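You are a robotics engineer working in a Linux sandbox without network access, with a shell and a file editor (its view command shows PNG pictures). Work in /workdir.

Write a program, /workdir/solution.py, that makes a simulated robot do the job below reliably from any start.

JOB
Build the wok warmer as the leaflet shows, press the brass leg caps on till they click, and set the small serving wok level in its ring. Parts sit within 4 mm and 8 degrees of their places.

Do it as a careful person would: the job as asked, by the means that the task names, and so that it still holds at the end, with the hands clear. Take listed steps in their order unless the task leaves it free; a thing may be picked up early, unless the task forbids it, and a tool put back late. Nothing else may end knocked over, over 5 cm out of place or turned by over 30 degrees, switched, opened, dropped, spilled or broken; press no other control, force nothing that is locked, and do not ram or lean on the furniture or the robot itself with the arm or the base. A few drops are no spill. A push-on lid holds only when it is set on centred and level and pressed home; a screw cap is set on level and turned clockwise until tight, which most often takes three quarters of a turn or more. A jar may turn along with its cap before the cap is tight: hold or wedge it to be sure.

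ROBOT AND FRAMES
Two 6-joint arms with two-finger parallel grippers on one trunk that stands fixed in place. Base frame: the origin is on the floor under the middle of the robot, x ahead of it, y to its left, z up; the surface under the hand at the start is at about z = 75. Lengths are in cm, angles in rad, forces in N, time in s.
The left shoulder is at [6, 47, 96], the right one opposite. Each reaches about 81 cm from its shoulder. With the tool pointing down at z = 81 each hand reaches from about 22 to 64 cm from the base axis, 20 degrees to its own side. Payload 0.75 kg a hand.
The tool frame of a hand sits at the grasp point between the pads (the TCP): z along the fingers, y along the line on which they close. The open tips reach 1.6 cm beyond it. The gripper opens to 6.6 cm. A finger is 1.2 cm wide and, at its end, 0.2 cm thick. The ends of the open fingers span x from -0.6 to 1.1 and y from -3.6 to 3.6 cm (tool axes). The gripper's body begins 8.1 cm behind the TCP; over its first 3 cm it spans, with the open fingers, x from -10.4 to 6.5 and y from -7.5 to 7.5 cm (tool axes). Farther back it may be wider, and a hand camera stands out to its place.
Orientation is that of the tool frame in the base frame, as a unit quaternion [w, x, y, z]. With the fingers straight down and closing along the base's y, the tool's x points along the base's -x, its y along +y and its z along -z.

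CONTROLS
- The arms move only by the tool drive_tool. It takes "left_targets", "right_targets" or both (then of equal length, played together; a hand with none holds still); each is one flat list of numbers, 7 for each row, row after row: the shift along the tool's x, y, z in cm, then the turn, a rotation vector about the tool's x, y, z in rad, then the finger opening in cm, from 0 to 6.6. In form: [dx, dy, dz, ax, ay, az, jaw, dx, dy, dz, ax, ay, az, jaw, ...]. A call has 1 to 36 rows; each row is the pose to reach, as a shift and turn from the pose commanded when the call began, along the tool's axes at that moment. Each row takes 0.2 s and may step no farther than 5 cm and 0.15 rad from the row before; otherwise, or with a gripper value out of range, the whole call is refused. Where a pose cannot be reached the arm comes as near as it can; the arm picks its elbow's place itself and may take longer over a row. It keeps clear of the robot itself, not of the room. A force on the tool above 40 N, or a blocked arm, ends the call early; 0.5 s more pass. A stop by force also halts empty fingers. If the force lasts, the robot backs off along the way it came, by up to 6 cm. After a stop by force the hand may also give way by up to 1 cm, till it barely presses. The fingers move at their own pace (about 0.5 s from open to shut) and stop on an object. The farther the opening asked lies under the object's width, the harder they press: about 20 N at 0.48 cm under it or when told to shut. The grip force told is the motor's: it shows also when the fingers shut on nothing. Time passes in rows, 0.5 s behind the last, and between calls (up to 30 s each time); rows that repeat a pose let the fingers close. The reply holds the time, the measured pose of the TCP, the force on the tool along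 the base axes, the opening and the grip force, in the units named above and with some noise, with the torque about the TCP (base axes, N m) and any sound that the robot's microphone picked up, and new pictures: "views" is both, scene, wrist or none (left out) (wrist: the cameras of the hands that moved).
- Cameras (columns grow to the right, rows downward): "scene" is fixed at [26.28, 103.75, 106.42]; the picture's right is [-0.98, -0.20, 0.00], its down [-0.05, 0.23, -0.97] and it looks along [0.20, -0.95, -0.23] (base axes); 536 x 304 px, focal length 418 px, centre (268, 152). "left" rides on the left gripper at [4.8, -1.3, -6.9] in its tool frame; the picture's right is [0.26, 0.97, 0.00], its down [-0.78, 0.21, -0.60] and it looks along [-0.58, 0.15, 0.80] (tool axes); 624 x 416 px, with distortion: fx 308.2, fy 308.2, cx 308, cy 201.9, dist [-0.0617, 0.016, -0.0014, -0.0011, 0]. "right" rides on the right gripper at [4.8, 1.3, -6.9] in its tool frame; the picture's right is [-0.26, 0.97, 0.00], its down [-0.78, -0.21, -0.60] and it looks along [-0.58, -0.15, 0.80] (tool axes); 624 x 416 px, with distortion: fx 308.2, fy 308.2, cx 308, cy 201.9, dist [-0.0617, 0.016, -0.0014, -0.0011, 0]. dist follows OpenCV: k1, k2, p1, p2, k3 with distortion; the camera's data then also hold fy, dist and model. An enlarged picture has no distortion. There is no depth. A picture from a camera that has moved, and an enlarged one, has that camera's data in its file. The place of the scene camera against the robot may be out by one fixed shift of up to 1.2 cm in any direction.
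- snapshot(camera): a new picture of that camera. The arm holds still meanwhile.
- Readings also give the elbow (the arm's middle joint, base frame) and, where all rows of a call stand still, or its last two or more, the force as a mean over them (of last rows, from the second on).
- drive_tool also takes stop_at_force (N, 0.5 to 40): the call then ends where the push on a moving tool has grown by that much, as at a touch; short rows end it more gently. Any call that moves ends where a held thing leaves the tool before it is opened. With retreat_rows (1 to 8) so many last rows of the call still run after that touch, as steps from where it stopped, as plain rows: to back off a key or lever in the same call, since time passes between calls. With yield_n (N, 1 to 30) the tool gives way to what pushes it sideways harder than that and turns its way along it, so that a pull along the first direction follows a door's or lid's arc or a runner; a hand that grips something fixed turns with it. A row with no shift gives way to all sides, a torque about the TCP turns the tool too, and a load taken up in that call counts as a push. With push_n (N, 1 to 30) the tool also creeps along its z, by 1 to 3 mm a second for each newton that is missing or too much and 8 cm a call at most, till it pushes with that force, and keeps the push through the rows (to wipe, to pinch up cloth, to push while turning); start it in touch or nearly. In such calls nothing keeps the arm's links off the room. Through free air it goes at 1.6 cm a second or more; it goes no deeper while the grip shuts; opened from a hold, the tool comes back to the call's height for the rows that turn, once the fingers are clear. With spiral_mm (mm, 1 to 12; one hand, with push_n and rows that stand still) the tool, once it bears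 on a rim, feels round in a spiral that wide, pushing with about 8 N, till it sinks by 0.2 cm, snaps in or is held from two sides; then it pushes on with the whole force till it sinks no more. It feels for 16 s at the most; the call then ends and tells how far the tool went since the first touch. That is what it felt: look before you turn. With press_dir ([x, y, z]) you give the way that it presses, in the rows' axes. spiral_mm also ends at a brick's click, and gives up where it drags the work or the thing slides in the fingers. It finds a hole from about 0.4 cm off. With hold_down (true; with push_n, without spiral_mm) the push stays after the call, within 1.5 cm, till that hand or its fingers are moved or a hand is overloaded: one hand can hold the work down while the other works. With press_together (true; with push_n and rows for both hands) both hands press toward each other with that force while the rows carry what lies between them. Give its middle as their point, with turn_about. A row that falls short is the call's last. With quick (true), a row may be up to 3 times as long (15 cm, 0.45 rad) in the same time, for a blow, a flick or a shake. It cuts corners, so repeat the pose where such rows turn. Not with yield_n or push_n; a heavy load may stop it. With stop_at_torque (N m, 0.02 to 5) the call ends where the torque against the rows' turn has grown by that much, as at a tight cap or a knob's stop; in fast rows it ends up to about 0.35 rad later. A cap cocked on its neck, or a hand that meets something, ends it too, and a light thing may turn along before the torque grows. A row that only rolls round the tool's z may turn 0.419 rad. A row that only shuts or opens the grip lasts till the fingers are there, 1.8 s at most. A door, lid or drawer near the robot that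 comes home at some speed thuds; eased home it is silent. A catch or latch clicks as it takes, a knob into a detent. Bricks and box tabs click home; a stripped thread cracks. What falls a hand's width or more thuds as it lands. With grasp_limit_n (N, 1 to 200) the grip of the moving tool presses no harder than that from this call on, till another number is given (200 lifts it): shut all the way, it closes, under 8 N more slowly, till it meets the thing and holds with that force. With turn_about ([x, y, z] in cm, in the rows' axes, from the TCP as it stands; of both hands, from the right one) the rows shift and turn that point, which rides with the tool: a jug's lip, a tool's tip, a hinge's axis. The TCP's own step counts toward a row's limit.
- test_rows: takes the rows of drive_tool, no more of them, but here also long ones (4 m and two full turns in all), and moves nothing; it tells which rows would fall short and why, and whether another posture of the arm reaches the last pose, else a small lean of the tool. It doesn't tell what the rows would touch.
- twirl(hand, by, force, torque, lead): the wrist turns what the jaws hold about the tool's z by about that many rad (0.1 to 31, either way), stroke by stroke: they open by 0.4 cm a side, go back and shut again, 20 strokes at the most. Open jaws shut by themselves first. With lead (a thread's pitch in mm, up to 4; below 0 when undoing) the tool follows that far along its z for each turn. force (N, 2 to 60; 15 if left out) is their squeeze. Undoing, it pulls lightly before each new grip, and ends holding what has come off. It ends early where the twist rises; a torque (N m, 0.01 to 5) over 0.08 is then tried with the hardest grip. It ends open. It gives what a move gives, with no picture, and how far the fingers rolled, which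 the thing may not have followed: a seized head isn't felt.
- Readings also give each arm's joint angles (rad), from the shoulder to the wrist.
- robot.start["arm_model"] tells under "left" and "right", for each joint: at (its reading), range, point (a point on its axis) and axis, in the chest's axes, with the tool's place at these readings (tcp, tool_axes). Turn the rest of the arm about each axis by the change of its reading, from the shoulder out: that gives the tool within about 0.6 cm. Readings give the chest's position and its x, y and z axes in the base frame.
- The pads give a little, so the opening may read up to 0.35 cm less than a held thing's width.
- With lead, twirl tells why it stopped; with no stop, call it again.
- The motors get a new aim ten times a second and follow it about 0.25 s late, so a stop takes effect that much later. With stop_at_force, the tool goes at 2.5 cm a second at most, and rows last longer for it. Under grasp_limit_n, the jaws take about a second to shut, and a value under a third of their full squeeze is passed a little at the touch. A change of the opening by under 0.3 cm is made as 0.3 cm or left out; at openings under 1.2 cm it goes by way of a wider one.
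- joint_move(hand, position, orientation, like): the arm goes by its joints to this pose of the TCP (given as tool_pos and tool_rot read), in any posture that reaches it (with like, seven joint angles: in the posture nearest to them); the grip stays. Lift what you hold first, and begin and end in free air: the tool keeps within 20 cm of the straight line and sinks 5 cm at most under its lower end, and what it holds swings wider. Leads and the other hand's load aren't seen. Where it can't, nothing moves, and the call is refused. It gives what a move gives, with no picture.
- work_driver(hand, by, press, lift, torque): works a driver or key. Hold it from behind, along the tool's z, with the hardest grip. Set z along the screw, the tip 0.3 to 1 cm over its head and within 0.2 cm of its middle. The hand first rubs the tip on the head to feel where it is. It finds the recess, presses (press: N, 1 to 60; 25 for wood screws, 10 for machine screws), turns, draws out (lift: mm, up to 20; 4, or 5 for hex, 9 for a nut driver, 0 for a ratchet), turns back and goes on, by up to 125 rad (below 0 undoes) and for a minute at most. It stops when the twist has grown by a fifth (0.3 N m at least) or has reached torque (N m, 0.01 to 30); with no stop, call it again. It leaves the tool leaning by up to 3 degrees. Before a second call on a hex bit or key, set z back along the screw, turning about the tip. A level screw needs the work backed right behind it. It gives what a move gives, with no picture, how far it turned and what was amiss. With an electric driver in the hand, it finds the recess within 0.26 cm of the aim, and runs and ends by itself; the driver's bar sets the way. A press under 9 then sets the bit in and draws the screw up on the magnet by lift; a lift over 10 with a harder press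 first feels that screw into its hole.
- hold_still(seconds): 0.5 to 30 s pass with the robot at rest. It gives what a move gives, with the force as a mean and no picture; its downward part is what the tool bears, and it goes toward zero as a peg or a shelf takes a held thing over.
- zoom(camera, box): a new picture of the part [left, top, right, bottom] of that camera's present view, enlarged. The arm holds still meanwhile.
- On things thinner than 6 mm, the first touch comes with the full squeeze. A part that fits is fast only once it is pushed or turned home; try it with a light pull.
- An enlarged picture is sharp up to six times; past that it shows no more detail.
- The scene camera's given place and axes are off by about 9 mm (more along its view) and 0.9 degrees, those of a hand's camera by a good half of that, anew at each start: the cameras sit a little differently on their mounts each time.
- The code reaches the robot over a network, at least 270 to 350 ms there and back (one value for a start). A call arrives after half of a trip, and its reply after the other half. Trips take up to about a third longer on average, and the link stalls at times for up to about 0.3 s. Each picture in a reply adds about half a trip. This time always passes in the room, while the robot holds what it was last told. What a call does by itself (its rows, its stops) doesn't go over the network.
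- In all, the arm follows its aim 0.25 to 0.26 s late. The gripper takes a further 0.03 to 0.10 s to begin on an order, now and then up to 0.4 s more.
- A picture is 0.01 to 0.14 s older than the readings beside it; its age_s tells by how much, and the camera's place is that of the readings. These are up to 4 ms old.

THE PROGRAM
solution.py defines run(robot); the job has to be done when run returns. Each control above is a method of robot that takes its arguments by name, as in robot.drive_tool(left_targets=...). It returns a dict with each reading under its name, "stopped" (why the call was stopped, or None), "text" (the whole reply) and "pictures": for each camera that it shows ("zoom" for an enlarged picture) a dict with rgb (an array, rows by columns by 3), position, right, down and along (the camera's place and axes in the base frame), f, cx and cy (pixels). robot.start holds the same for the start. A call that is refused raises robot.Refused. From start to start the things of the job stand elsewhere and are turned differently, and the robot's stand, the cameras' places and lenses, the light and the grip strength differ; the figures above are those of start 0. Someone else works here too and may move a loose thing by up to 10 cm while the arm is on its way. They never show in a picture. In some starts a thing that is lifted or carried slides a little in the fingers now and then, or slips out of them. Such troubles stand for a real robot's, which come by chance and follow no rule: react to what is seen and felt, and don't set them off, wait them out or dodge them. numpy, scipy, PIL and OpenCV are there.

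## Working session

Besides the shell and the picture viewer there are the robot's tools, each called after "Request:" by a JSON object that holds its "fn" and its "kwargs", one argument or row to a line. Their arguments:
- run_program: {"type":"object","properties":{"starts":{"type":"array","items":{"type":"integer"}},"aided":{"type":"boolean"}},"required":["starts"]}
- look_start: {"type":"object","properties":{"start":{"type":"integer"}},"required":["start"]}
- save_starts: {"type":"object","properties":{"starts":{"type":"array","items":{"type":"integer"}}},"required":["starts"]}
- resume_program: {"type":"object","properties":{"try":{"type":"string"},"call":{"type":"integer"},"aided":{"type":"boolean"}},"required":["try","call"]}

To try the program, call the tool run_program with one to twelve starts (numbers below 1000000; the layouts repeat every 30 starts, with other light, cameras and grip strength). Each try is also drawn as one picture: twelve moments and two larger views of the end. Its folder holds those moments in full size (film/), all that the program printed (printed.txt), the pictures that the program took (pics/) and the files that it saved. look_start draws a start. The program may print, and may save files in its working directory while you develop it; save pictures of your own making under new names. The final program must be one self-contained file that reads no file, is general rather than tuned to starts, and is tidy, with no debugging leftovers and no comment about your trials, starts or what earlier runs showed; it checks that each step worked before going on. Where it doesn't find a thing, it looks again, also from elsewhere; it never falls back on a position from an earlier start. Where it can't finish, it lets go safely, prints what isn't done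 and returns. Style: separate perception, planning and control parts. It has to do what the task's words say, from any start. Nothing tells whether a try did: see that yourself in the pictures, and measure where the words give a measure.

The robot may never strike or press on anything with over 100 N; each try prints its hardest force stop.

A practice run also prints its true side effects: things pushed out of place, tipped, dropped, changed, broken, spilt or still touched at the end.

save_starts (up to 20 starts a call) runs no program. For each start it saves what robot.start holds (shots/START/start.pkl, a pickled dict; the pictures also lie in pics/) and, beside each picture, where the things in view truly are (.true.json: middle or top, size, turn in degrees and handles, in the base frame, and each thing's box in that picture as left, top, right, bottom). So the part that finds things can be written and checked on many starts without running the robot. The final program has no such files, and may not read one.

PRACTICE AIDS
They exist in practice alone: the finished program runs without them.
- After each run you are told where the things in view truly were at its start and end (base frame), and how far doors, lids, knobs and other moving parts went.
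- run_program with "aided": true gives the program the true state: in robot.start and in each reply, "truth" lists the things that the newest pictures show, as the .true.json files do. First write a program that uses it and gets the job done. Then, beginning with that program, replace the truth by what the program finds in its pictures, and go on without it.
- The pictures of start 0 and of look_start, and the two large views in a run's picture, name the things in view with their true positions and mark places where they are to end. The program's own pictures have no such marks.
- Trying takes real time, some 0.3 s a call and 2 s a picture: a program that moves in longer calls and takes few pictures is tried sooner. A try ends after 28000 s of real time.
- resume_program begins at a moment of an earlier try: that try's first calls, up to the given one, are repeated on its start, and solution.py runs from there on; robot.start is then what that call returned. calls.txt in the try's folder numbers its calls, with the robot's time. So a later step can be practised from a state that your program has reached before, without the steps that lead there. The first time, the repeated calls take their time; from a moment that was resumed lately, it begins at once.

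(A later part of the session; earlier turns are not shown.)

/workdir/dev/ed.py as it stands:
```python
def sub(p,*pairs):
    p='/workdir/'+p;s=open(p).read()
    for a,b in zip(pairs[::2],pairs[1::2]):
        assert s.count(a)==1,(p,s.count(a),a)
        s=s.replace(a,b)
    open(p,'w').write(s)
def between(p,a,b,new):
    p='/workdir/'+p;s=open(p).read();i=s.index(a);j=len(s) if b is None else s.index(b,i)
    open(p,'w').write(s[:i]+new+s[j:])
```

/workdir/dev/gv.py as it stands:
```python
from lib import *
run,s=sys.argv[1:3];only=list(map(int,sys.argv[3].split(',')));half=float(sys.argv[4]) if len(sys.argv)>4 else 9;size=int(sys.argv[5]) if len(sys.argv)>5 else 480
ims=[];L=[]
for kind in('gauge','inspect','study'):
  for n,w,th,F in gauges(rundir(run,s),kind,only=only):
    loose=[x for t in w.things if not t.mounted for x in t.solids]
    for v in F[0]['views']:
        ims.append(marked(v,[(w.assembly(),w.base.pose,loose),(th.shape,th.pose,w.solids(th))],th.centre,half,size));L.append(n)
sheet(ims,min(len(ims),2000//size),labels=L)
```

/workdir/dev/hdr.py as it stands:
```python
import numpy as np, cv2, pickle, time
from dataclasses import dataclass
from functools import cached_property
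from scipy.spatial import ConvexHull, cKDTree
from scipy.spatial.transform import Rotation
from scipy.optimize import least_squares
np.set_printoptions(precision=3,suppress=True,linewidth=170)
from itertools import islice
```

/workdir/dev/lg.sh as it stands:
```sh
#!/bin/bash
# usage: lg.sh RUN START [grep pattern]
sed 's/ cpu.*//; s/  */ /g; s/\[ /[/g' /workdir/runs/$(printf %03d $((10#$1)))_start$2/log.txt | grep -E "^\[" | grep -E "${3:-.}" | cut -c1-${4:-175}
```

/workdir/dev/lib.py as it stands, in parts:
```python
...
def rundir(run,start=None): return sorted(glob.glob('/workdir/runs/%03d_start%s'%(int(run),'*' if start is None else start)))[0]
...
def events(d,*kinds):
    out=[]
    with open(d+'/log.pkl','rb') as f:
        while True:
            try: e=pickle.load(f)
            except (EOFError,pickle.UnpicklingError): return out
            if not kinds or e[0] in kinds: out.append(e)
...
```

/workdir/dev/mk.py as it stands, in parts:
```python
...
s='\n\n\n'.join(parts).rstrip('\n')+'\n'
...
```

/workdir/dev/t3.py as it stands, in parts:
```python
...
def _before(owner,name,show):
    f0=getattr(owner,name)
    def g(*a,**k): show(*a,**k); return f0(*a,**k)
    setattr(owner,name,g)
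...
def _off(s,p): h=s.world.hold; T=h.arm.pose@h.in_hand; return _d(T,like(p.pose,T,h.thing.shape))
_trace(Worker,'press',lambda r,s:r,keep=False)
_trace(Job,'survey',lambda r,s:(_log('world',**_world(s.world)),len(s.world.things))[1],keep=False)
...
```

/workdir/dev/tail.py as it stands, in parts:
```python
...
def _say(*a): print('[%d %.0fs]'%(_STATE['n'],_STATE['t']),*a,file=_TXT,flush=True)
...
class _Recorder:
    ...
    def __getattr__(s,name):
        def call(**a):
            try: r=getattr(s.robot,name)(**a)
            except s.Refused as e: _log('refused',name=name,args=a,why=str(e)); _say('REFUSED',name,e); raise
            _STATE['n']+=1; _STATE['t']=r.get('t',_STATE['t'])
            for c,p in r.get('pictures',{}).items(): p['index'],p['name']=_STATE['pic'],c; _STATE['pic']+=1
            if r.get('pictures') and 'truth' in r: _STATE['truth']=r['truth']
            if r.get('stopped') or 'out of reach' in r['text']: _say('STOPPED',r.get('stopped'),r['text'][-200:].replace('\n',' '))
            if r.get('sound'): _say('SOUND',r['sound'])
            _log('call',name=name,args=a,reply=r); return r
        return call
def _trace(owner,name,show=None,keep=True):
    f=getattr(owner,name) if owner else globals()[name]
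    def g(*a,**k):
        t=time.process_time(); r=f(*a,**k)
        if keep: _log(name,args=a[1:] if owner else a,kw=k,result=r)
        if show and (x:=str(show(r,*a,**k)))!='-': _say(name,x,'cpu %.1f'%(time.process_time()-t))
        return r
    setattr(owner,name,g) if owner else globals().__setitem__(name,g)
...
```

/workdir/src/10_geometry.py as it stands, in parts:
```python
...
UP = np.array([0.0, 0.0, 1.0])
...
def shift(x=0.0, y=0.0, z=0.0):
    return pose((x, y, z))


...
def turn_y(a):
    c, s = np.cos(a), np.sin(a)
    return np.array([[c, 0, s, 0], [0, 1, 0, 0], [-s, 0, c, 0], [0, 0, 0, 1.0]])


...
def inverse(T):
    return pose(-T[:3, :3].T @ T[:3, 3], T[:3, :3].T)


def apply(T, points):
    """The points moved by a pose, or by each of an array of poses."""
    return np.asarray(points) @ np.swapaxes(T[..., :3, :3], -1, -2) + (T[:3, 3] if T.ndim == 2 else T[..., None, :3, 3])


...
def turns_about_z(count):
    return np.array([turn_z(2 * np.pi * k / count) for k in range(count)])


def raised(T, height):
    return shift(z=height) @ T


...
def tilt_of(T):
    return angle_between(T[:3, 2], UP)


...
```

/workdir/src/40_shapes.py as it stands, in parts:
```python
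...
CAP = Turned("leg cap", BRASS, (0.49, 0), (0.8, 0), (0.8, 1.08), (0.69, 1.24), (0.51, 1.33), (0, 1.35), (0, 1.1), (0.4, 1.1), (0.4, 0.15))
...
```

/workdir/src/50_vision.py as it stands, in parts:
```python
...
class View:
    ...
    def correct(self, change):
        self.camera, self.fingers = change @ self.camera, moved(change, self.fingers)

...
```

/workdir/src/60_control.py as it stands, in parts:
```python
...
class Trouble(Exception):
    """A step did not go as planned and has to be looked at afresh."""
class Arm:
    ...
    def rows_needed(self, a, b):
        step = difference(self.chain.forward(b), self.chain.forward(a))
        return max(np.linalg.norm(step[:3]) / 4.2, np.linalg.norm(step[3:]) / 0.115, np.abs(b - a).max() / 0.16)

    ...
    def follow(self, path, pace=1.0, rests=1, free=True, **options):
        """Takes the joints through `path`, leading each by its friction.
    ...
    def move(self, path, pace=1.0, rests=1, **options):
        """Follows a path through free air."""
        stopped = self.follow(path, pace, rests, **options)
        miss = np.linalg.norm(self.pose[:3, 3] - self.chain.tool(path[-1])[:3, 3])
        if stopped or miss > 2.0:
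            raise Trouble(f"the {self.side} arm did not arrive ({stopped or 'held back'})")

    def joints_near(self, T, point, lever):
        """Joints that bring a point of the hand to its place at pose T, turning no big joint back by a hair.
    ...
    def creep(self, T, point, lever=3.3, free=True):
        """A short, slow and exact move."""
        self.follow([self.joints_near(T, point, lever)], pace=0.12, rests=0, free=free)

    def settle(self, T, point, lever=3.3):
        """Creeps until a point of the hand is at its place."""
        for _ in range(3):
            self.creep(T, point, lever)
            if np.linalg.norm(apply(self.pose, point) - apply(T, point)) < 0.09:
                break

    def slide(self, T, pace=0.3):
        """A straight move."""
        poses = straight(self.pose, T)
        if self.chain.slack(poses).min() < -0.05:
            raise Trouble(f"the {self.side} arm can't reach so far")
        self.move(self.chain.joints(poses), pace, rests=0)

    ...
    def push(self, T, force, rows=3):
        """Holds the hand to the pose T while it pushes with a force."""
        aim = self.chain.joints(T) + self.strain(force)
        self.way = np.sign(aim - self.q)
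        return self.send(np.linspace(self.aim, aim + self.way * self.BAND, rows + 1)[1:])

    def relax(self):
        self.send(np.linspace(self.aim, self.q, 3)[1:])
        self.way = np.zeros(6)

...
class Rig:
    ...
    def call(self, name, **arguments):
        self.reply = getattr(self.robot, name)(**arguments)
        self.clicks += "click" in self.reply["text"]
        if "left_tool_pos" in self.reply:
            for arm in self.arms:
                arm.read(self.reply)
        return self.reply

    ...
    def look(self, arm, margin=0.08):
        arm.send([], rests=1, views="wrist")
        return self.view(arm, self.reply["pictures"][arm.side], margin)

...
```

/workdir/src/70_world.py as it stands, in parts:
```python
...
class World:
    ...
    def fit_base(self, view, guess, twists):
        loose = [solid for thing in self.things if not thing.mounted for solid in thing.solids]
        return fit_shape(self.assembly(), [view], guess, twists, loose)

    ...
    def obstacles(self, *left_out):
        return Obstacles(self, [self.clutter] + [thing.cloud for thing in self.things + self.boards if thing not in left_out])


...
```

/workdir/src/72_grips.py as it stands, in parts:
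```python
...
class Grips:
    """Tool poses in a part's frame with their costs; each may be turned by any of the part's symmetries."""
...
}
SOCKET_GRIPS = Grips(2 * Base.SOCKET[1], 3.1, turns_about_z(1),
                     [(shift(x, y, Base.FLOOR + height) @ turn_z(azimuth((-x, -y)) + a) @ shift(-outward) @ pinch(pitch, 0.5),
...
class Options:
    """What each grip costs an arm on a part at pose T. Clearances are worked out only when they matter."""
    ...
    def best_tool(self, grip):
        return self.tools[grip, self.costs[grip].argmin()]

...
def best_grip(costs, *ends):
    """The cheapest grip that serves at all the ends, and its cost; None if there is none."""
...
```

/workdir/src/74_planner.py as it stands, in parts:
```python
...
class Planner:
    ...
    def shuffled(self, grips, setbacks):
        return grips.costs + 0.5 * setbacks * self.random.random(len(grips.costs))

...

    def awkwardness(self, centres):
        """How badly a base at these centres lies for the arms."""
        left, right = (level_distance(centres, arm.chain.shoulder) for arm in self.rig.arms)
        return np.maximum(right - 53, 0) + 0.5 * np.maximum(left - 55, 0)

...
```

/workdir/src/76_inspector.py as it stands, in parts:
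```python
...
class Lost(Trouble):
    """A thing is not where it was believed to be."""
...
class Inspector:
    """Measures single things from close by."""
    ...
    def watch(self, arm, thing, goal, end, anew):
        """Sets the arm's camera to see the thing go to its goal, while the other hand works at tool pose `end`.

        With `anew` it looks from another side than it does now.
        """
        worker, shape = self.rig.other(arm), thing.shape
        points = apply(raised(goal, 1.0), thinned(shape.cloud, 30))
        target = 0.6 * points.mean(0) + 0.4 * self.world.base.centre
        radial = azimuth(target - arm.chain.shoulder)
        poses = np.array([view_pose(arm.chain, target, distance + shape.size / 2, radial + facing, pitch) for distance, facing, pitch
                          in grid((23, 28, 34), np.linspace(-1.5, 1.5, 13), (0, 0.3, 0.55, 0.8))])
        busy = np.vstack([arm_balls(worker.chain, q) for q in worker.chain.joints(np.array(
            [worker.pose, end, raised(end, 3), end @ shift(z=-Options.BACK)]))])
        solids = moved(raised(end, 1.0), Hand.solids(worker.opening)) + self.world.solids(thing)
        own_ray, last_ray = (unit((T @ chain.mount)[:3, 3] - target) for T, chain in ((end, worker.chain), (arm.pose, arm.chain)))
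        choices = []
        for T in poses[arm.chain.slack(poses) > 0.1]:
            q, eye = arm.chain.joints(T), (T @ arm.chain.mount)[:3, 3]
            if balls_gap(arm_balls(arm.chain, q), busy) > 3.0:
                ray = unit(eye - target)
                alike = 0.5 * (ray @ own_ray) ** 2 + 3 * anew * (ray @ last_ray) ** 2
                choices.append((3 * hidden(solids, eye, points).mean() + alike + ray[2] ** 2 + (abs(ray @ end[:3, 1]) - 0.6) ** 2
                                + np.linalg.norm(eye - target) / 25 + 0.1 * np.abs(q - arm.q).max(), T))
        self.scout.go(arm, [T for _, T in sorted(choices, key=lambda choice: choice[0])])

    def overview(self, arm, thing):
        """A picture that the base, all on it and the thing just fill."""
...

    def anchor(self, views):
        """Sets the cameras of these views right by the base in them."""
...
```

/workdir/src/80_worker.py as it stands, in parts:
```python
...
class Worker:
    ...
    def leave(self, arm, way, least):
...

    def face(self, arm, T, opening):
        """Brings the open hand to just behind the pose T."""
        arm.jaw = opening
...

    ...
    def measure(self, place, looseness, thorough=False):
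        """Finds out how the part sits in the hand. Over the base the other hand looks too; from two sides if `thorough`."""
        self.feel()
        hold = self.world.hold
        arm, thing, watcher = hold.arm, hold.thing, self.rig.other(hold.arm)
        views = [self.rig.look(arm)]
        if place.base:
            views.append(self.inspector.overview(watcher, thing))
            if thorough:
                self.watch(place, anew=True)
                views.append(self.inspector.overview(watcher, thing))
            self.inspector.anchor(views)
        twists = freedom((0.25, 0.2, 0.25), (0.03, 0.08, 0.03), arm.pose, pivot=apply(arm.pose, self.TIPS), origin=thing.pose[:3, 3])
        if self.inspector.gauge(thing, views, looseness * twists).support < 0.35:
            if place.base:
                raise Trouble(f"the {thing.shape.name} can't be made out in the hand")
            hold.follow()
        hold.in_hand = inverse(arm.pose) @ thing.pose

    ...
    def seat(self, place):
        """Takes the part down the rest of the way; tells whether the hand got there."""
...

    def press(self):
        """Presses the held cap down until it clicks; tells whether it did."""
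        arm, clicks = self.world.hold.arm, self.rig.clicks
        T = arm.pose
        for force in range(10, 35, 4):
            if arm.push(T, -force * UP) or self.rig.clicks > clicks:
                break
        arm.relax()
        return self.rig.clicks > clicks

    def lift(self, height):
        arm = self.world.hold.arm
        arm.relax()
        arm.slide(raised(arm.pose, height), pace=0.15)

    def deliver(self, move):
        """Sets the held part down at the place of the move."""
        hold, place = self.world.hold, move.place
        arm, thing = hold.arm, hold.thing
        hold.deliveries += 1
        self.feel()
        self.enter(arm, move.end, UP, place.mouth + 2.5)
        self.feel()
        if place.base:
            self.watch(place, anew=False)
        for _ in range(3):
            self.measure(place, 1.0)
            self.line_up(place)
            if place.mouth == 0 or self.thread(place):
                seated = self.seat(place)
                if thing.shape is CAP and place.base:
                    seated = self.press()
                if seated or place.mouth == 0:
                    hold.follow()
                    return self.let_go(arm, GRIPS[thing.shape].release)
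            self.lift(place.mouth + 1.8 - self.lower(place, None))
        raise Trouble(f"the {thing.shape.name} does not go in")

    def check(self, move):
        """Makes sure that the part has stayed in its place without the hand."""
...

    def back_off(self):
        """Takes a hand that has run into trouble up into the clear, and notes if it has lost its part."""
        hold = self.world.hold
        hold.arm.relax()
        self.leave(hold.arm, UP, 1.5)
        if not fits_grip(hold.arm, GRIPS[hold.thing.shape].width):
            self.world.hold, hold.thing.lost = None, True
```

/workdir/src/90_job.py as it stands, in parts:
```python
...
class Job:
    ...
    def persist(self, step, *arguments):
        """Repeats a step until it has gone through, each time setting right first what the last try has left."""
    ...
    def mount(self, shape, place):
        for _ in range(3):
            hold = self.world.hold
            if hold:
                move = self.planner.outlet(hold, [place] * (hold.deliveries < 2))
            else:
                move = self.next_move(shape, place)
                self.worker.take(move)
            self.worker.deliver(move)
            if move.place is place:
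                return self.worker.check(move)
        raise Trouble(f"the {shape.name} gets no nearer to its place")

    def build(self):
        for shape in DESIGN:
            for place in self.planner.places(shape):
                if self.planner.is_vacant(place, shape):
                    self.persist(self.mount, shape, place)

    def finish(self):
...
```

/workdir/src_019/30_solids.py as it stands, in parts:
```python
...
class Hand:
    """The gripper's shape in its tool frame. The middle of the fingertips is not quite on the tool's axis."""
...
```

```bash
cd /workdir/dev; cat > _e.py <<'EOF'
from ed import *
sub('src/60_control.py',
'''        """A short, slow and exact move."""
        self.follow([self.joints_near(T, point, lever)], pace=0.12, rests=0, free=free)
''','''        """A short and exact move, too slow to set the arm swinging."""
        q = self.joints_near(T, point, lever)
        self.follow([q], pace=min(0.12, self.rows_needed(self.q, q) / 3.5 + 1e-6), rests=0, free=free)
''')
sub('src/76_inspector.py',
'''alike = 0.5 * (ray @ own_ray) ** 2 + 3 * anew * (ray @ last_ray) ** 2''',
'''alike = 1.2 * (ray @ own_ray) ** 2 + 3 * anew * (ray @ last_ray) ** 2''')
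sub('src/72_grips.py','''SOCKET_GRIPS =''','''PRESSES = Grips(0.0, 0.0, turns_about_z(24),
                [(shift(z=CAP.height) @ turn_y(np.pi - pitch) @ shift(-Hand.TIP_X + 0.5 * np.sign(pitch), 0, -Hand.TIP_Z), 8 * pitch)
                 for pitch in np.radians(np.arange(0, 41, 10))])
SOCKET_GRIPS =''')
sub('src/74_planner.py','''    def awkwardness(''','''    def press(self, cap, setbacks=0):
        """The arm that is to press the cap with its shut fingertips, and its tool pose at the touch."""
        found = []
        for arm in self.rig.arms:
            options = Options(arm, PRESSES, cap.pose, self.world.obstacles(cap), 0.0)
            grip, cost = best_grip(self.shuffled(PRESSES, 4 * setbacks), options)
            if grip is not None:
                found.append((cost, arm, options.best_tool(grip)))
        if not found:
            raise Trouble("no hand can reach a cap to press it")
        return min(found, key=lambda choice: choice[0])[1:]

    def awkwardness(''')
sub('src/80_worker.py',
'''        views = [self.rig.look(arm)]
        if place.base:
            views.append(self.inspector.overview(watcher, thing))
            if thorough:
                self.watch(place, anew=True)
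                views.append(self.inspector.overview(watcher, thing))
            self.inspector.anchor(views)
''','''        earlier = []
        if thorough and place.base:
            earlier, then = [self.inspector.overview(watcher, thing)], arm.pose
            self.watch(place, anew=True)
        views = [self.rig.look(arm)]
        if place.base:
            views += [self.inspector.overview(watcher, thing)] + earlier
            self.inspector.anchor(views)
        for view in earlier:
            view.correct(arm.pose @ inverse(then))
        hold.follow()
''',
'''                seated = self.seat(place)
                if thing.shape is CAP and place.base:
                    seated = self.press()
                if seated or place.mouth == 0:
''','''                if self.seat(place) or place.mouth == 0:
''')
between('src/80_worker.py','    def press(','    def lift(','')
sub('src/80_worker.py','''    def back_off(''','''    def press(self, arm, T):
        """Presses down with the shut fingertips from the tool pose T, ever harder, until it clicks."""
        world, tip, clicks = self.world, np.array([Hand.TIP_X, 0.0, Hand.TIP_Z]), self.rig.clicks
        self.face(arm, T, 0.0)
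        fit = world.fit_base(self.rig.look(arm), world.base.pose, Inspector.ASTRAY)
        if fit.support < 0.4:
            raise Lost(world.base)
        T = fit.pose @ inverse(world.base.pose) @ T
        arm.slide(raised(T, 1.3))
        arm.settle(raised(T, 0.7), tip)
        for height in (0.3, -0.1):
            arm.creep(raised(T, height), tip, free=False)
        target = apply(T, tip)
        for force in range(4, 32, 3):
            drift = apply(arm.pose, tip) - target
            if self.rig.clicks > clicks or np.linalg.norm(drift) > 0.8:
                break
            T = shift(-0.7 * drift[0], -0.7 * drift[1]) @ T
            if arm.push(T, -force * UP):
                break
        arm.relax()
        self.leave(arm, UP, 2.0)
        if self.rig.clicks == clicks:
            raise Trouble("a cap has not clicked")

    def back_off(''')
sub('src/90_job.py','''                return self.worker.check(move)
''','''                self.worker.check(move)
                return move.thing
''','''                    self.persist(self.mount, shape, place)
''','''                    thing = self.persist(self.mount, shape, place)
                    if shape is CAP:
                        self.persist(self.press, thing)
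''','''    def build(self):''','''    def press(self, cap):
        self.worker.press(*self.planner.press(cap, self.setbacks))

    def build(self):''')
sub('dev/t3.py',"_trace(Worker,'press',lambda r,s:r,keep=False)","""_before(Worker,'press',lambda s,a,T:_say('PRESS',a.side,'pitch %.0f'%(180-np.degrees(tilt_of(T)))))
_trace(Arm,'push',lambda r,s,T,f:'-' if f[2]==0 or s.opening>0.1 else '%s tip %s force %s'%(f[2],apply(s.pose,[.35,0,1.63]),s.force),keep=False)""")
sub('dev/tail.py',"""            if r.get('sound'): _say('SOUND',r['sound'])
""","""            for l in r['text'].splitlines():
                if not l.startswith(('left','right','t:','chest','stop')) and name!='zoom': _say('TEXT',l)
""")
EOF
python _e.py; cd ..; python dev/mk.py t3.py "Job.TRIES=3" "_RESUME='/workdir/runs/020_start3/state_42.pkl'"
```

```text
2588 lines
```

Request:
{"fn": "resume_program", "kwargs": {
  "try": "020_start3",
  "call": 687,
  "aided": true
}}

```text
start 3: the program ran to its end; ended at 1419 s after 107 calls; force stops 1, the hardest at 41 N; side effects: none; picture: runs/021_start3/film.png
truly, at the start (base frame, cm): iron warmer base middle [47.1, 6.2, 76.1], turned -92.0 degrees; burner holder middle [38.1, -8.9, 77.2], turned -173.0 degrees; blue fuel cell middle [43.7, -20.9, 77.6], turned -89.0 degrees; brass flame collar middle [43.0, -31.3, 76.5], turned -31.0 degrees; green wind plate middle [54.1, -13.7, 78.7], turned 1.0 degrees; green wind plate middle [54.2, -20.7, 78.7], turned 1.0 degrees; green wind plate middle [54.4, -27.7, 78.7], turned 1.0 degrees; warmer leg middle [63.1, -17.5, 80.6], turned -89.0 degrees; warmer leg middle [63.3, -23.5, 80.6], turned -89.0 degrees; warmer leg middle [63.4, -29.5, 80.6], turned -89.0 degrees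; black wok ring middle [36.8, 33.5, 77.4], turned -87.0 degrees; small serving wok middle [57.3, 34.4, 79.0], turned -87.0 degrees; brass leg cap middle [53.7, -30.5, 76.6], turned 4.0 degrees; warmer parts board middle [49.2, -20.8, 76.0], turned -89.0 degrees; folded work t-shirt middle [48.2, -52.9, 77.9], turned -89.0 degrees; folded work t-shirt middle [48.7, -52.3, 76.0], turned -91.0 degrees
truly, at the end (base frame, cm): iron warmer base middle [37.7, 6.0, 76.1], turned -79.0 degrees; burner holder middle [37.7, 6.0, 77.3], turned 154.0 degrees; blue fuel cell middle [37.7, 6.0, 78.0], turned -62.0 degrees; brass flame collar middle [37.7, 6.1, 79.4], turned -21.0 degrees; green wind plate middle [36.6, 11.7, 78.8], turned 10.0 degrees; green wind plate middle [43.4, 7.1, 78.8], turned 101.0 degrees; green wind plate middle [38.7, 0.2, 78.8], turned 11.0 degrees; warmer leg middle [42.1, 12.4, 80.7], turned -49.0 degrees; warmer leg middle [33.3, -0.4, 80.7], turned -51.0 degrees; warmer leg middle [44.1, 1.6, 80.7], turned -49.0 degrees; warmer leg middle [31.3, 10.4, 80.7], turned -17.0 degrees; black wok ring middle [37.7, 6.0, 84.1], turned -169.0 degrees; small serving wok middle [57.3, 34.4, 79.0], turned -87.0 degrees; brass leg cap middle [34.4, -23.5, 76.6], turned 87.0 degrees; brass leg cap middle [29.3, -16.0, 75.7], turned -122.0 degrees; brass leg cap middle [42.1, 12.4, 85.1], turned -51.0 degrees
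 in build
    self.persist(self.press, thing)
    ~~~~~~~~~~~~^^^^^^^^^^^^^^^^^^^
  File "solution.py", line 2366, in persist
    raise Unfinished(reason)
<run_path>.Unfinished: a cap has not clicked
 13 cpu 13
```

```bash
cd /workdir; dev/lg.sh 021 3 . 170 | sed 's/ |.*//'
```

```text
[0 0s] STATE leg cap
[0 0s] TAKE leg cap right xyz [54.04 -30.66 75.89] tilt 0.8 yaw -0.0 pitch 40/40 cost 4.6 to xyz [42.59 12.41 84.38] tilt 0.3 yaw -79.8
[3 1242s] inspect 0.87 moved [-0.05 0.11 -0.04 0.12 0.31 0.07] xyz [53.99 -30.55 75.85] tilt 0.8 yaw 0.1
[10 1253s] clasp width 1.48 off [0.02 0.04 -0.01 0.02 -0.29 -0.28]
[18 1274s] gauge 0.81 moved [-0.09 0.1 0.02 1.22 -0.62 -0.41] off place [-0.09 -0.25 2.53 -0.23 -1.3 0.01]
[27 1288s] gauge 0.82 moved [-0.09 -0.13 0.02 -0.67 0.58 -0.22] off place [-0.11 0.14 1.8 -0.6 0.54 -0. ]
[33 1299s] lower hand off [0.12 0.12 0.59 0.15 -0.31 0. ]
[35 1300s] gauge 0.79 moved [-0.07 -0.03 0.02 -0.22 0.26 -0.11] off place [0.06 0.08 0.57 -0.05 -0.05 -0. ]
[35 1300s] thread True
[38 1306s] seat True hand off [-0.12 0.06 0. 0.09 0.74 0. ] force [4.2 6.7 12.2]
[43 1312s] gauge 0.87 moved [0.1 -0.02 0.14 -0.13 -0.15 0.37] off place [-0.02 0.04 0.14 -0.04 0.6 0. ]
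[43 1312s] PRESS left pitch 0
[54 1336s] push -4.0 tip [42.73 12.23 85.88] force [5. -5.3 12.1]
[55 1338s] push -7.0 tip [42.82 12.36 85.87] force [0.9 -1.6 12.4]
[56 1340s] TEXT heard: snap
[56 1340s] push -10.0 tip [42.74 12.35 85.8 ] force [5.1 -3.7 16.5]
[57 1341s] push -13.0 tip [42.64 12.39 85.82] force [2.1 -1.5 17.1]
[58 1343s] push -16.0 tip [42.67 12.42 85.82] force [-2.1 -0.1 20.6]
[59 1344s] push -19.0 tip [42.73 12.39 85.78] force [-4.1 3.9 22.1]
[60 1346s] push -22.0 tip [42.6 12.44 85.8 ] force [-4. 4.5 23.9]
[61 1348s] push -25.0 tip [42.76 12.29 85.79] force [-6.1 6.5 28.1]
[62 1349s] push -28.0 tip [42.82 12.26 85.79] force [-1.7 2.3 33. ]
[63 1351s] push -31.0 tip [42.85 12.24 85.78] force [0.1 0.2 37.9]
[65 1354s] TROUBLE a cap has not clicked
[65 1354s] PRESS left pitch 0
[75 1369s] push -4.0 tip [42.67 12.41 85.8 ] force [-0.4 -0.6 8.7]
[76 1371s] push -7.0 tip [42.62 12.47 85.8 ] force [0.6 0.2 10.8]
[77 1372s] push -10.0 tip [42.64 12.45 85.8 ] force [3.7 -3.9 14.4]
[78 1374s] push -13.0 tip [42.65 12.49 85.8 ] force [0.6 -1.1 16.5]
[79 1376s] push -16.0 tip [42.7 12.45 85.8 ] force [0.1 0.1 19.7]
[80 1377s] push -19.0 tip [42.71 12.41 85.79] force [-2.3 1.5 22.3]
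[81 1379s] push -22.0 tip [42.78 12.38 85.81] force [-1.3 1.3 27.5]
[82 1380s] push -25.0 tip [42.78 12.39 85.81] force [-5.5 4.7 28.5]
[83 1382s] push -28.0 tip [42.84 12.31 85.82] force [1.7 -2.9 35.7]
[84 1384s] STOPPED stopped in row 4 (left hand): the force on the tool passed its limit at 41 N (the readings are from after the stop); the commanded pose is now the meas
[84 1384s] push -31.0 tip [42.81 12.33 85.84] force [1.3 -0.9 -0.1]
[86 1386s] TROUBLE a cap has not clicked
[86 1386s] PRESS left pitch 10
[96 1402s] push -4.0 tip [42.06 12.81 85.81] force [6.5 -6. 2.2]
[97 1403s] push -7.0 tip [42.3 12.64 85.81] force [-4.8 4.3 9.8]
[98 1405s] push -10.0 tip [42.25 12.73 85.81] force [2.4 -2.7 16.9]
[99 1406s] push -13.0 tip [42.16 12.84 85.78] force [-1.3 1.8 20.2]
[100 1408s] push -16.0 tip [42.16 12.83 85.78] force [-1.4 2.5 22.3]
[101 1410s] push -19.0 tip [42.18 12.84 85.79] force [-5.4 4.9 24. ]
[102 1411s] push -22.0 tip [42.15 12.76 85.78] force [-6.1 6.3 26.7]
[103 1413s] push -25.0 tip [42.2 12.69 85.8 ] force [-2.3 3.2 31.6]
[104 1415s] push -28.0 tip [42.19 12.69 85.79] force [-2.7 2.6 35.1]
[105 1416s] push -31.0 tip [42.15 12.73 85.8 ] force [-8.3 7.2 34.8]
[107 1419s] TROUBLE a cap has not clicked
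[107 1419s] Traceback (most recent call last):
```

```bash
cd /workdir/dev; python - <<'EOF'
from lib import *
for kind,n,e in events(rundir(21,3),'call'):
    if n==56: print(repr(e['reply'].get('heard')), [k for k in e['reply']])
from ed import *
sub('src/60_control.py','''        self.clicks += "click" in self.reply["text"]
''','''        self.clicks += any(sound in str(self.reply.get("heard")) for sound in ("snap", "click"))
''')
sub('src/80_worker.py','range(4, 32, 3)','range(4, 29, 3)')
EOF
cd ..; python dev/mk.py t3.py "Job.TRIES=3" "_RESUME='/workdir/runs/020_start3/state_42.pkl'"
```

```text
'snap' ['stopped', 'text', 't', 'left_tool_pos', 'left_tool_rot', 'left_wrist_force', 'left_torque', 'left_width', 'left_grasp_force', 'left_joint angles', 'left_elbow', 'right_tool_pos', 'right_tool_rot', 'right_wrist_force', 'right_torque', 'right_width', 'right_grasp_force', 'right_joint angles', 'right_elbow', "left joints allow a turn about the tool's z of", 'chest position', 'chest axes', 'heard', 'truth', 'pictures']
2588 lines
```

Request:
{"fn": "resume_program", "kwargs": {
  "try": "020_start3",
  "call": 687,
  "aided": true
}}

```text
start 3: the program ran to its end; ended at 1853 s after 315 calls; force stops 0; side effects: none; picture: runs/022_start3/film.png
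truly, at the start (base frame, cm): iron warmer base middle [47.1, 6.2, 76.1], turned -92.0 degrees; burner holder middle [38.1, -8.9, 77.2], turned -173.0 degrees; blue fuel cell middle [43.7, -20.9, 77.6], turned -89.0 degrees; brass flame collar middle [43.0, -31.3, 76.5], turned -31.0 degrees; green wind plate middle [54.1, -13.7, 78.7], turned 1.0 degrees; green wind plate middle [54.2, -20.7, 78.7], turned 1.0 degrees; green wind plate middle [54.4, -27.7, 78.7], turned 1.0 degrees; warmer leg middle [63.1, -17.5, 80.6], turned -89.0 degrees; warmer leg middle [63.3, -23.5, 80.6], turned -89.0 degrees; warmer leg middle [63.4, -29.5, 80.6], turned -89.0 degrees; black wok ring middle [36.8, 33.5, 77.4], turned -87.0 degrees; small serving wok middle [57.3, 34.4, 79.0], turned -87.0 degrees; brass leg cap middle [53.7, -30.5, 76.6], turned 4.0 degrees; warmer parts board middle [49.2, -20.8, 76.0], turned -89.0 degrees; folded work t-shirt middle [48.2, -52.9, 77.9], turned -89.0 degrees; folded work t-shirt middle [48.7, -52.3, 76.0], turned -91.0 degrees
truly, at the end (base frame, cm): iron warmer base middle [37.7, 6.0, 76.1], turned -79.0 degrees; burner holder middle [37.7, 6.0, 77.3], turned 154.0 degrees; blue fuel cell middle [37.7, 6.0, 78.0], turned -62.0 degrees; brass flame collar middle [37.7, 6.1, 79.4], turned -21.0 degrees; green wind plate middle [36.6, 11.7, 78.8], turned 10.0 degrees; green wind plate middle [43.4, 7.1, 78.8], turned 101.0 degrees; green wind plate middle [38.7, 0.2, 78.8], turned 11.0 degrees; warmer leg middle [42.1, 12.4, 80.7], turned -49.0 degrees; warmer leg middle [33.3, -0.4, 80.7], turned -51.0 degrees; warmer leg middle [44.1, 1.6, 80.7], turned -48.0 degrees; warmer leg middle [31.2, 10.3, 80.7], turned -17.0 degrees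; black wok ring middle [37.7, 6.0, 84.1], turned -169.0 degrees; small serving wok middle [57.3, 34.4, 79.0], turned -87.0 degrees; brass leg cap middle [44.1, 1.6, 85.1], turned -122.0 degrees; brass leg cap middle [31.2, 10.3, 85.1], turned -20.0 degrees; brass leg cap middle [33.3, -0.4, 85.2], turned 59.0 degrees
 in build
    self.persist(self.press, thing)
    ~~~~~~~~~~~~^^^^^^^^^^^^^^^^^^^
  File "solution.py", line 2366, in persist
    raise Unfinished(reason)
<run_path>.Unfinished: a cap has not clicked
 16 cpu 66
```

```bash
cd /workdir; dev/lg.sh 022 3 . 170 | sed 's/ |.*//' | grep -v "push -[47]\.0"
```

```text
[0 0s] STATE leg cap
[0 0s] TAKE leg cap right xyz [54.04 -30.66 75.89] tilt 0.8 yaw -0.0 pitch 40/40 cost 4.6 to xyz [42.59 12.41 84.38] tilt 0.3 yaw -79.8
[3 1243s] inspect 0.87 moved [-0.07 0.13 -0.05 0.11 0.26 0.07] xyz [53.97 -30.53 75.84] tilt 0.8 yaw 0.1
[10 1254s] clasp width 1.48 off [-0.02 0.04 0.01 0.35 0.02 -0.05]
[18 1274s] gauge 0.80 moved [-0.1 0.09 0.02 0.96 -0.16 -0.09] off place [0.2 -0.22 2.38 -0.72 -0.87 -0. ]
[26 1286s] gauge 0.80 moved [-0.1 -0.12 0.02 -0.65 0.45 -0.19] off place [-0.11 -0.15 1.73 -0.87 0.26 -0.01]
[31 1296s] lower hand off [-0.05 -0.07 0.16 -0.48 -0.28 -0. ]
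[33 1297s] gauge 0.79 moved [0.01 -0.01 0. -0.8 0.35 -0.01] off place [-0.05 -0.08 0.16 -1.28 0.07 -0.01]
[33 1297s] thread True
[35 1301s] seat True hand off [0.12 0.15 0.11 0.7 -0.17 0. ] force [-1.6 -1.6 8.1]
[40 1307s] gauge 0.86 moved [-0.1 -0.12 0.03 -0.86 0.24 0.21] off place [0.03 0.03 0.14 -0.16 0.07 -0. ]
[40 1307s] PRESS left pitch 0
[53 1334s] TEXT heard: snap
[53 1334s] push -10.0 tip [42.64 12.44 85.78] force [2. -3. 15.6]
[55 1337s] STATE leg cap
[55 1337s] TAKE leg cap right xyz [34.72 -23.46 75.82] tilt 0.5 yaw -0.0 pitch 19/20 cost 3.6 to xyz [31.76 10.46 84.31] tilt 0.3 yaw -79.8
[58 1352s] inspect 0.90 moved [-0.02 -0.04 0.11 -0.27 -0.39 -0.07] xyz [34.7 -23.49 75.93] tilt 0.8 yaw -0.1
[65 1364s] clasp width 1.48 off [0.01 0.03 -0.05 -0.16 0.2 0.46]
[72 1382s] gauge 0.82 moved [-0.06 0.04 -0.03 -0.11 -0.71 0.1 ] off place [-0.15 -0.19 2.6 -1.33 -0.62 0. ]
[81 1394s] gauge 0.74 moved [-0.03 -0.08 -0.01 0.55 0.07 0.03] off place [0.09 0.01 2.03 0.98 -0.54 0. ]
[87 1405s] lower hand off [-0.03 0.11 0.78 0.11 0.03 0. ]
[89 1406s] gauge 0.75 moved [0.03 0.02 0.03 -1.16 -0.23 0.03] off place [0. 0.13 0.78 -1.04 -0.21 -0. ]
[89 1406s] thread True
[92 1412s] seat True hand off [-0.17 -0.22 0.13 -0.53 -0.01 -0. ] force [-2.4 -2.8 10.3]
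[97 1418s] gauge 0.90 moved [0.05 0.18 -0.02 0.49 -0.02 -0.06] off place [-0.12 -0.04 0.11 -0.05 -0.04 -0. ]
[97 1418s] PRESS left pitch 0
[108 1444s] TEXT heard: snap
[110 1446s] STATE leg cap
[110 1446s] TAKE leg cap right xyz [28.98 -24.04 74.89] tilt 0.7 yaw 59.0 pitch 19/20 cost 3.5 to xyz [44.54 1.58 84.39] tilt 0.3 yaw -79.8
[113 1461s] inspect 0.88 moved [-0.07 -0.05 0.14 -0.16 -0.31 -0.08] xyz [28.91 -24.1 75.03] tilt 0.8 yaw 58.9
[120 1472s] clasp width 1.51 off [-0.06 -0.06 -0.07 -0.26 -0.04 0. ]
[128 1491s] gauge 0.88 moved [-0.03 -0.18 0.01 -2.35 -0.6 -0.03] off place [-0.07 -0.36 3.16 -2.97 -0.36 -0.04]
[137 1506s] gauge 0.81 moved [0.03 -0.02 0.02 0.06 0.19 -0.19] off place [0.12 -0. 1.92 1.01 -0.1 0. ]
[142 1516s] lower hand off [-0.03 -0.03 0.63 -0.69 0.17 -0.01]
[144 1517s] gauge 0.82 moved [-0.01 0.03 -0.02 0.43 0.04 -0.01] off place [-0.05 0. 0.6 -0.27 0.22 -0. ]
[144 1517s] thread True
[147 1522s] seat True hand off [-0.01 -0.21 0.08 -0.75 -0.33 -0. ] force [-4.5 -3.9 11.5]
[152 1528s] gauge 0.87 moved [-0. 0.04 0.03 0.27 0.89 -0.42] off place [-0.01 -0.17 0.11 -0.49 0.56 -0. ]
[152 1528s] PRESS left pitch 10
[165 1556s] push -10.0 tip [44.19 2.1 85.78] force [-5.1 4.1 15. ]
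[166 1558s] push -13.0 tip [44.24 2.04 85.79] force [-5.9 5.7 17.1]
[167 1559s] push -16.0 tip [44.28 2.03 85.79] force [-7.8 6.7 19.2]
[168 1561s] push -19.0 tip [44.29 2.03 85.78] force [0.5 -1.4 26. ]
[169 1562s] push -22.0 tip [44.29 2.02 85.78] force [-2.2 1.8 28. ]
[170 1564s] push -25.0 tip [44.3 2.04 85.78] force [-7.4 7. 29.5]
[171 1566s] TEXT heard: snap
[171 1566s] push -28.0 tip [44.33 2.05 85.76] force [-9. 9. 30.1]
[173 1568s] STATE leg cap
[173 1568s] TAKE leg cap right xyz [29.66 -15.96 76.47] tilt 179.8 yaw 0.0 pitch 45/45 cost 32.5 to xyz [42.48 -22.49 76.7 ] tilt 90.0 yaw -150.0
[177 1587s] inspect 0.83 moved [-0.05 -0.01 -0.12 -0.18 0.39 0.01] xyz [29.61 -15.96 76.35] tilt 179.7 yaw 0.0
[184 1598s] clasp width 1.45 off [-0.09 0.07 -0.04 0.25 -0.13 0.4 ]
[189 1613s] gauge 0.51 0.62 0.66 moved [0.24 -0.12 0.7 8.05 4.95 -2.48] off place [-0.02 0.05 3.26 8.67 5.4 -2.4 ]
[189 1613s] TROUBLE the leg cap sits badly in the hand
[191 1616s] AGAIN to xyz [42.45 -22.5 77.38] tilt 79.8 yaw -102.9
[193 1619s] gauge 0.64 0.61 0.60 moved [0.02 -0.03 -0.01 -0.08 -0.02 -0.12] off place [-0.07 -0.04 2.62 -0.2 -0.01 -0.46]
[199 1628s] seat True hand off [0.03 0.01 -0.05 0.21 0.07 0.19] force [-1.5 -1.1 3.1]
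[202 1632s] TAKE leg cap right xyz [42.48 -22.49 77.32] tilt 79.6 yaw -100.9 pitch 51/30 cost 4.6 to xyz [33.71 -0.37 84.32] tilt 0.3 yaw -79.8
[206 1649s] inspect 0.24 moved [0. 0. 0. 0. -0. -0.] xyz [42.48 -22.49 77.32] tilt 79.6 yaw -100.9
[206 1649s] TROUBLE the leg cap is not where it was
[206 1649s] FIND leg cap [42.17 -21.9 77.45] 4
[216 1673s] study 0.89 moved [0.06 -0.47 0.63 46.48 -92.21 -101.42] xyz [42.36 -22.39 76.52] tilt 85.7 yaw -149.2
[216 1673s] STATE leg cap
[216 1673s] TAKE leg cap right xyz [42.36 -22.39 76.52] tilt 85.7 yaw -149.2 pitch 26/60 cost 6.3 to xyz [33.71 -0.37 84.32] tilt 0.3 yaw -79.8
[219 1681s] inspect 0.91 moved [-0.09 0.01 0.19 -0.3 -0.02 -0.33] xyz [42.27 -22.38 76.71] tilt 86.0 yaw -149.6
[226 1692s] clasp width 1.48 off [-0.04 0.2 -0.06 -0.1 -0.04 0.42]
[232 1706s] gauge 0.89 moved [0.04 -0.21 -0.42 -1.99 -1.21 -0.12] off place [-0.15 -0.38 2.7 -2.72 -1.03 0.01]
[241 1723s] gauge 0.81 moved [-0.01 0. 0.01 -0.51 -0.12 -0.08] off place [-0.1 0.05 1.65 0.39 0.51 0. ]
[246 1733s] lower hand off [-0.04 -0.08 0.42 -0. 0.24 -0. ]
[248 1734s] gauge 0.83 moved [-0.01 0.05 0.04 0.15 0.21 -0.15] off place [-0.03 -0.02 0.42 0.18 0.33 0. ]
[248 1734s] thread True
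[250 1738s] seat True hand off [-0.04 -0.09 -0.06 -0.49 -0.07 -0. ] force [0.6 0.1 11.8]
[252 1741s] TEXT heard: snap
[255 1744s] gauge 0.78 moved [-0.06 0.03 0.19 1.63 0.87 -0.77] off place [-0.1 -0.06 0.12 1.14 0.79 0.01]
[255 1744s] PRESS left pitch 0
[268 1775s] push -10.0 tip [33.89 -0.12 85.89] force [2.4 -5.3 16. ]
[269 1777s] push -13.0 tip [33.84 -0.14 85.88] force [2.1 -2.6 18.4]
[270 1778s] push -16.0 tip [33.88 -0.12 85.88] force [-0.5 0.2 20. ]
[271 1780s] push -19.0 tip [33.79 -0.04 85.88] force [-1.6 3.1 22.4]
[272 1782s] push -22.0 tip [33.79 -0.11 85.87] force [-4.4 7. 24.4]
[273 1783s] push -25.0 tip [33.81 -0.1 85.87] force [-1.3 -0.1 28.8]
[274 1785s] push -28.0 tip [33.92 -0.22 85.89] force [-6.7 11. 28. ]
[276 1788s] TROUBLE a cap has not clicked
[276 1788s] PRESS left pitch 0
[286 1803s] push -10.0 tip [33.83 -0.2 85.9 ] force [-0.5 0.1 12.8]
[287 1804s] push -13.0 tip [33.84 -0.19 85.9 ] force [3.1 -4.7 20.3]
[288 1806s] push -16.0 tip [33.79 -0.14 85.88] force [0.7 -1.8 23.5]
[289 1808s] push -19.0 tip [33.75 -0.13 85.87] force [0.6 -1.4 27.8]
[290 1809s] push -22.0 tip [33.78 -0.12 85.89] force [-3.8 5.7 27.3]
[291 1811s] push -25.0 tip [33.75 -0.1 85.89] force [-7.4 10.6 27.5]
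[292 1812s] push -28.0 tip [33.76 -0.12 85.88] force [-5.9 11.2 31.8]
[294 1815s] TROUBLE a cap has not clicked
[294 1815s] PRESS right pitch 0
[307 1840s] push -10.0 tip [33.83 -0.3 85.97] force [-1.8 -4. 13.1]
[308 1842s] push -13.0 tip [33.75 -0.27 85.95] force [-3.1 -5. 17.9]
[309 1844s] push -16.0 tip [33.73 -0.27 85.94] force [4.7 6. 24.6]
[310 1845s] push -19.0 tip [33.68 -0.37 85.96] force [4.4 8.1 28.9]
[311 1847s] push -22.0 tip [33.65 -0.46 85.94] force [1.5 4.1 29.5]
[312 1848s] push -25.0 tip [33.67 -0.42 85.94] force [-1.5 -2.3 31.1]
[313 1850s] push -28.0 tip [33.68 -0.44 85.94] force [-3.1 -5.3 34.1]
[315 1853s] TROUBLE a cap has not clicked
[315 1853s] Traceback (most recent call last):
```

```bash
cd /workdir/dev; python - <<'EOF'
from lib import *
d=rundir(22,3);last=None
for kind,n,e in events(d,'call'):
    r=e['reply']
    if 244<=n<=254 and 'right_tool_pos' in r: print(n,r['t'],r.get('right_tool_pos'),r.get('right_wrist_force'),r.get('right_width'),r.get('heard'))
    if r.get('pictures'):
        caps=[(t['centre'],t['tilt']) for t in r.get('truth',[]) if 'cap' in t['name'] and t['centre'][2]>80]
        if caps!=last: print('   ',n,caps)
        last=caps;T=r['truth']
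print([t for t in T if 'cap' in t['name']][0])
EOF
ls /workdir/runs/022_start3/ /workdir/runs/022_start3/film; cat /workdir/runs/022_start3/printed.txt | tail -3; python gv.py 22 3 40,152,248,255,189 2.2 330 && echo ok
```

```text
    3 []
    44 [([42.2, 12.4, 85.2], 0)]
    58 [([42.2, 12.4, 85.1], 0)]
    71 [([31.2, 10.1, 87.7], 1), ([42.2, 12.4, 85.1], 0)]
    78 [([31.4, 10.3, 87.0], 1), ([42.2, 12.4, 85.1], 0)]
    80 [([31.4, 10.4, 87.1], 1), ([42.2, 12.4, 85.1], 0)]
    81 [([31.4, 10.4, 87.1], 1)]
    88 [([31.3, 10.5, 85.8], 0)]
    96 [([31.2, 10.4, 85.2], 0)]
    113 [([31.2, 10.3, 85.1], 0), ([42.1, 12.4, 85.1], 0)]
    127 [([44.0, 1.3, 88.2], 0), ([31.2, 10.3, 85.1], 0), ([42.1, 12.4, 85.1], 0)]
    128 [([44.0, 1.3, 88.2], 0), ([31.2, 10.3, 85.1], 0)]
    134 [([44.1, 1.7, 86.8], 4), ([31.2, 10.3, 85.1], 0)]
    136 [([44.2, 1.6, 86.9], 4), ([31.2, 10.3, 85.1], 0)]
    137 [([44.2, 1.6, 87.0], 4), ([31.2, 10.3, 85.1], 0)]
    143 [([44.1, 1.6, 85.7], 2), ([31.2, 10.3, 85.1], 0)]
    144 [([44.1, 1.6, 85.6], 2), ([31.2, 10.3, 85.1], 0)]
    151 [([44.1, 1.5, 85.2], 0), ([31.2, 10.4, 85.1], 0)]
    177 [([44.1, 1.6, 85.1], 0)]
    208 [([44.1, 1.6, 85.1], 0), ([42.1, 12.4, 85.1], 0)]
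    210 [([44.1, 1.6, 85.1], 0)]
    212 [([44.1, 1.6, 85.1], 0), ([42.1, 12.4, 85.1], 0)]
    214 [([44.1, 1.6, 85.1], 0)]
    231 [([44.1, 1.6, 85.1], 0), ([31.2, 10.3, 85.1], 0), ([33.1, -0.7, 87.8], 3), ([42.1, 12.4, 85.1], 0)]
    232 [([44.1, 1.6, 85.1], 0), ([31.2, 10.3, 85.1], 0), ([33.1, -0.7, 87.8], 3)]
    238 [([44.1, 1.6, 85.1], 0), ([31.2, 10.3, 85.1], 0), ([33.2, -0.3, 86.8], 2)]
    240 [([44.1, 1.6, 85.1], 0), ([31.2, 10.3, 85.1], 0), ([33.2, -0.3, 86.7], 2)]
    241 [([44.1, 1.6, 85.1], 0), ([31.2, 10.3, 85.1], 0), ([33.2, -0.3, 86.7], 2), ([42.1, 12.4, 85.1], 0)]
244 1729.4 [33.15, -1.09, 85.53] [-0.6, -1.2, 1.7] 1.48 None
245 1731.0 [33.1, -1.18, 84.88] [-0.5, -1.4, 1.8] 1.48 None
246 1732.7 [33.06, -1.21, 84.65] [-2.2, -1.9, 3.0] 1.48 None
247 1733.7 [33.07, -1.21, 84.61] [-1.7, -0.9, 3.4] 1.48 None
    247 [([44.1, 1.6, 85.1], 0), ([31.2, 10.3, 85.1], 0), ([33.3, -0.4, 85.5], 1)]
249 1736.3 [33.1, -1.15, 84.33] [-4.9, -3.9, 4.8] 1.48 None
250 1738.0 [33.08, -1.27, 84.16] [0.6, 0.1, 11.8] 1.45 None
251 1739.4 [33.08, -1.26, 84.18] [1.3, 1.6, 0.8] 1.45 None
252 1740.8 [33.08, -1.27, 84.18] [1.0, 0.7, -1.4] 2.75 snap
253 1742.9 [35.56, -3.91, 85.9] [0.5, 0.2, -4.5] 2.75 None
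254 1743.9 [35.57, -3.91, 85.95] [-0.2, 0.9, -4.6] 2.75 None
    254 [([44.1, 1.6, 85.1], 0), ([31.2, 10.3, 85.1], 0), ([33.3, -0.4, 85.2], 0)]
    298 [([44.1, 1.6, 85.1], 0), ([31.2, 10.3, 85.1], 0), ([33.3, -0.5, 85.2], 0), ([42.1, 12.4, 85.1], 0)]
{'name': 'brass leg cap', 'centre': [44.1, 1.6, 85.1], 'size': [1.6, 1.6, 1.4], 'yaw': -122.0, 'tilt': 0, 'foot_top_z': [84.4, 85.8]}
/workdir/runs/022_start3/:
calls.txt
film
film.png
log.pkl
log.txt
pics
printed.txt
solution.py
state_0.pkl
state_110.pkl
state_173.pkl
state_216.pkl
state_55.pkl

/workdir/runs/022_start3/film:
00_1228s.png
01_1294s.png
02_1294s.png
03_1362s.png
04_1436s.png
05_1512s.png
06_1512s.png
07_1592s.png
08_1680s.png
09_1770s.png
10_1770s.png
11_1853s.png
    raise Unfinished(reason)
<run_path>.Unfinished: a cap has not clicked
 16 cpu 66
ok
```

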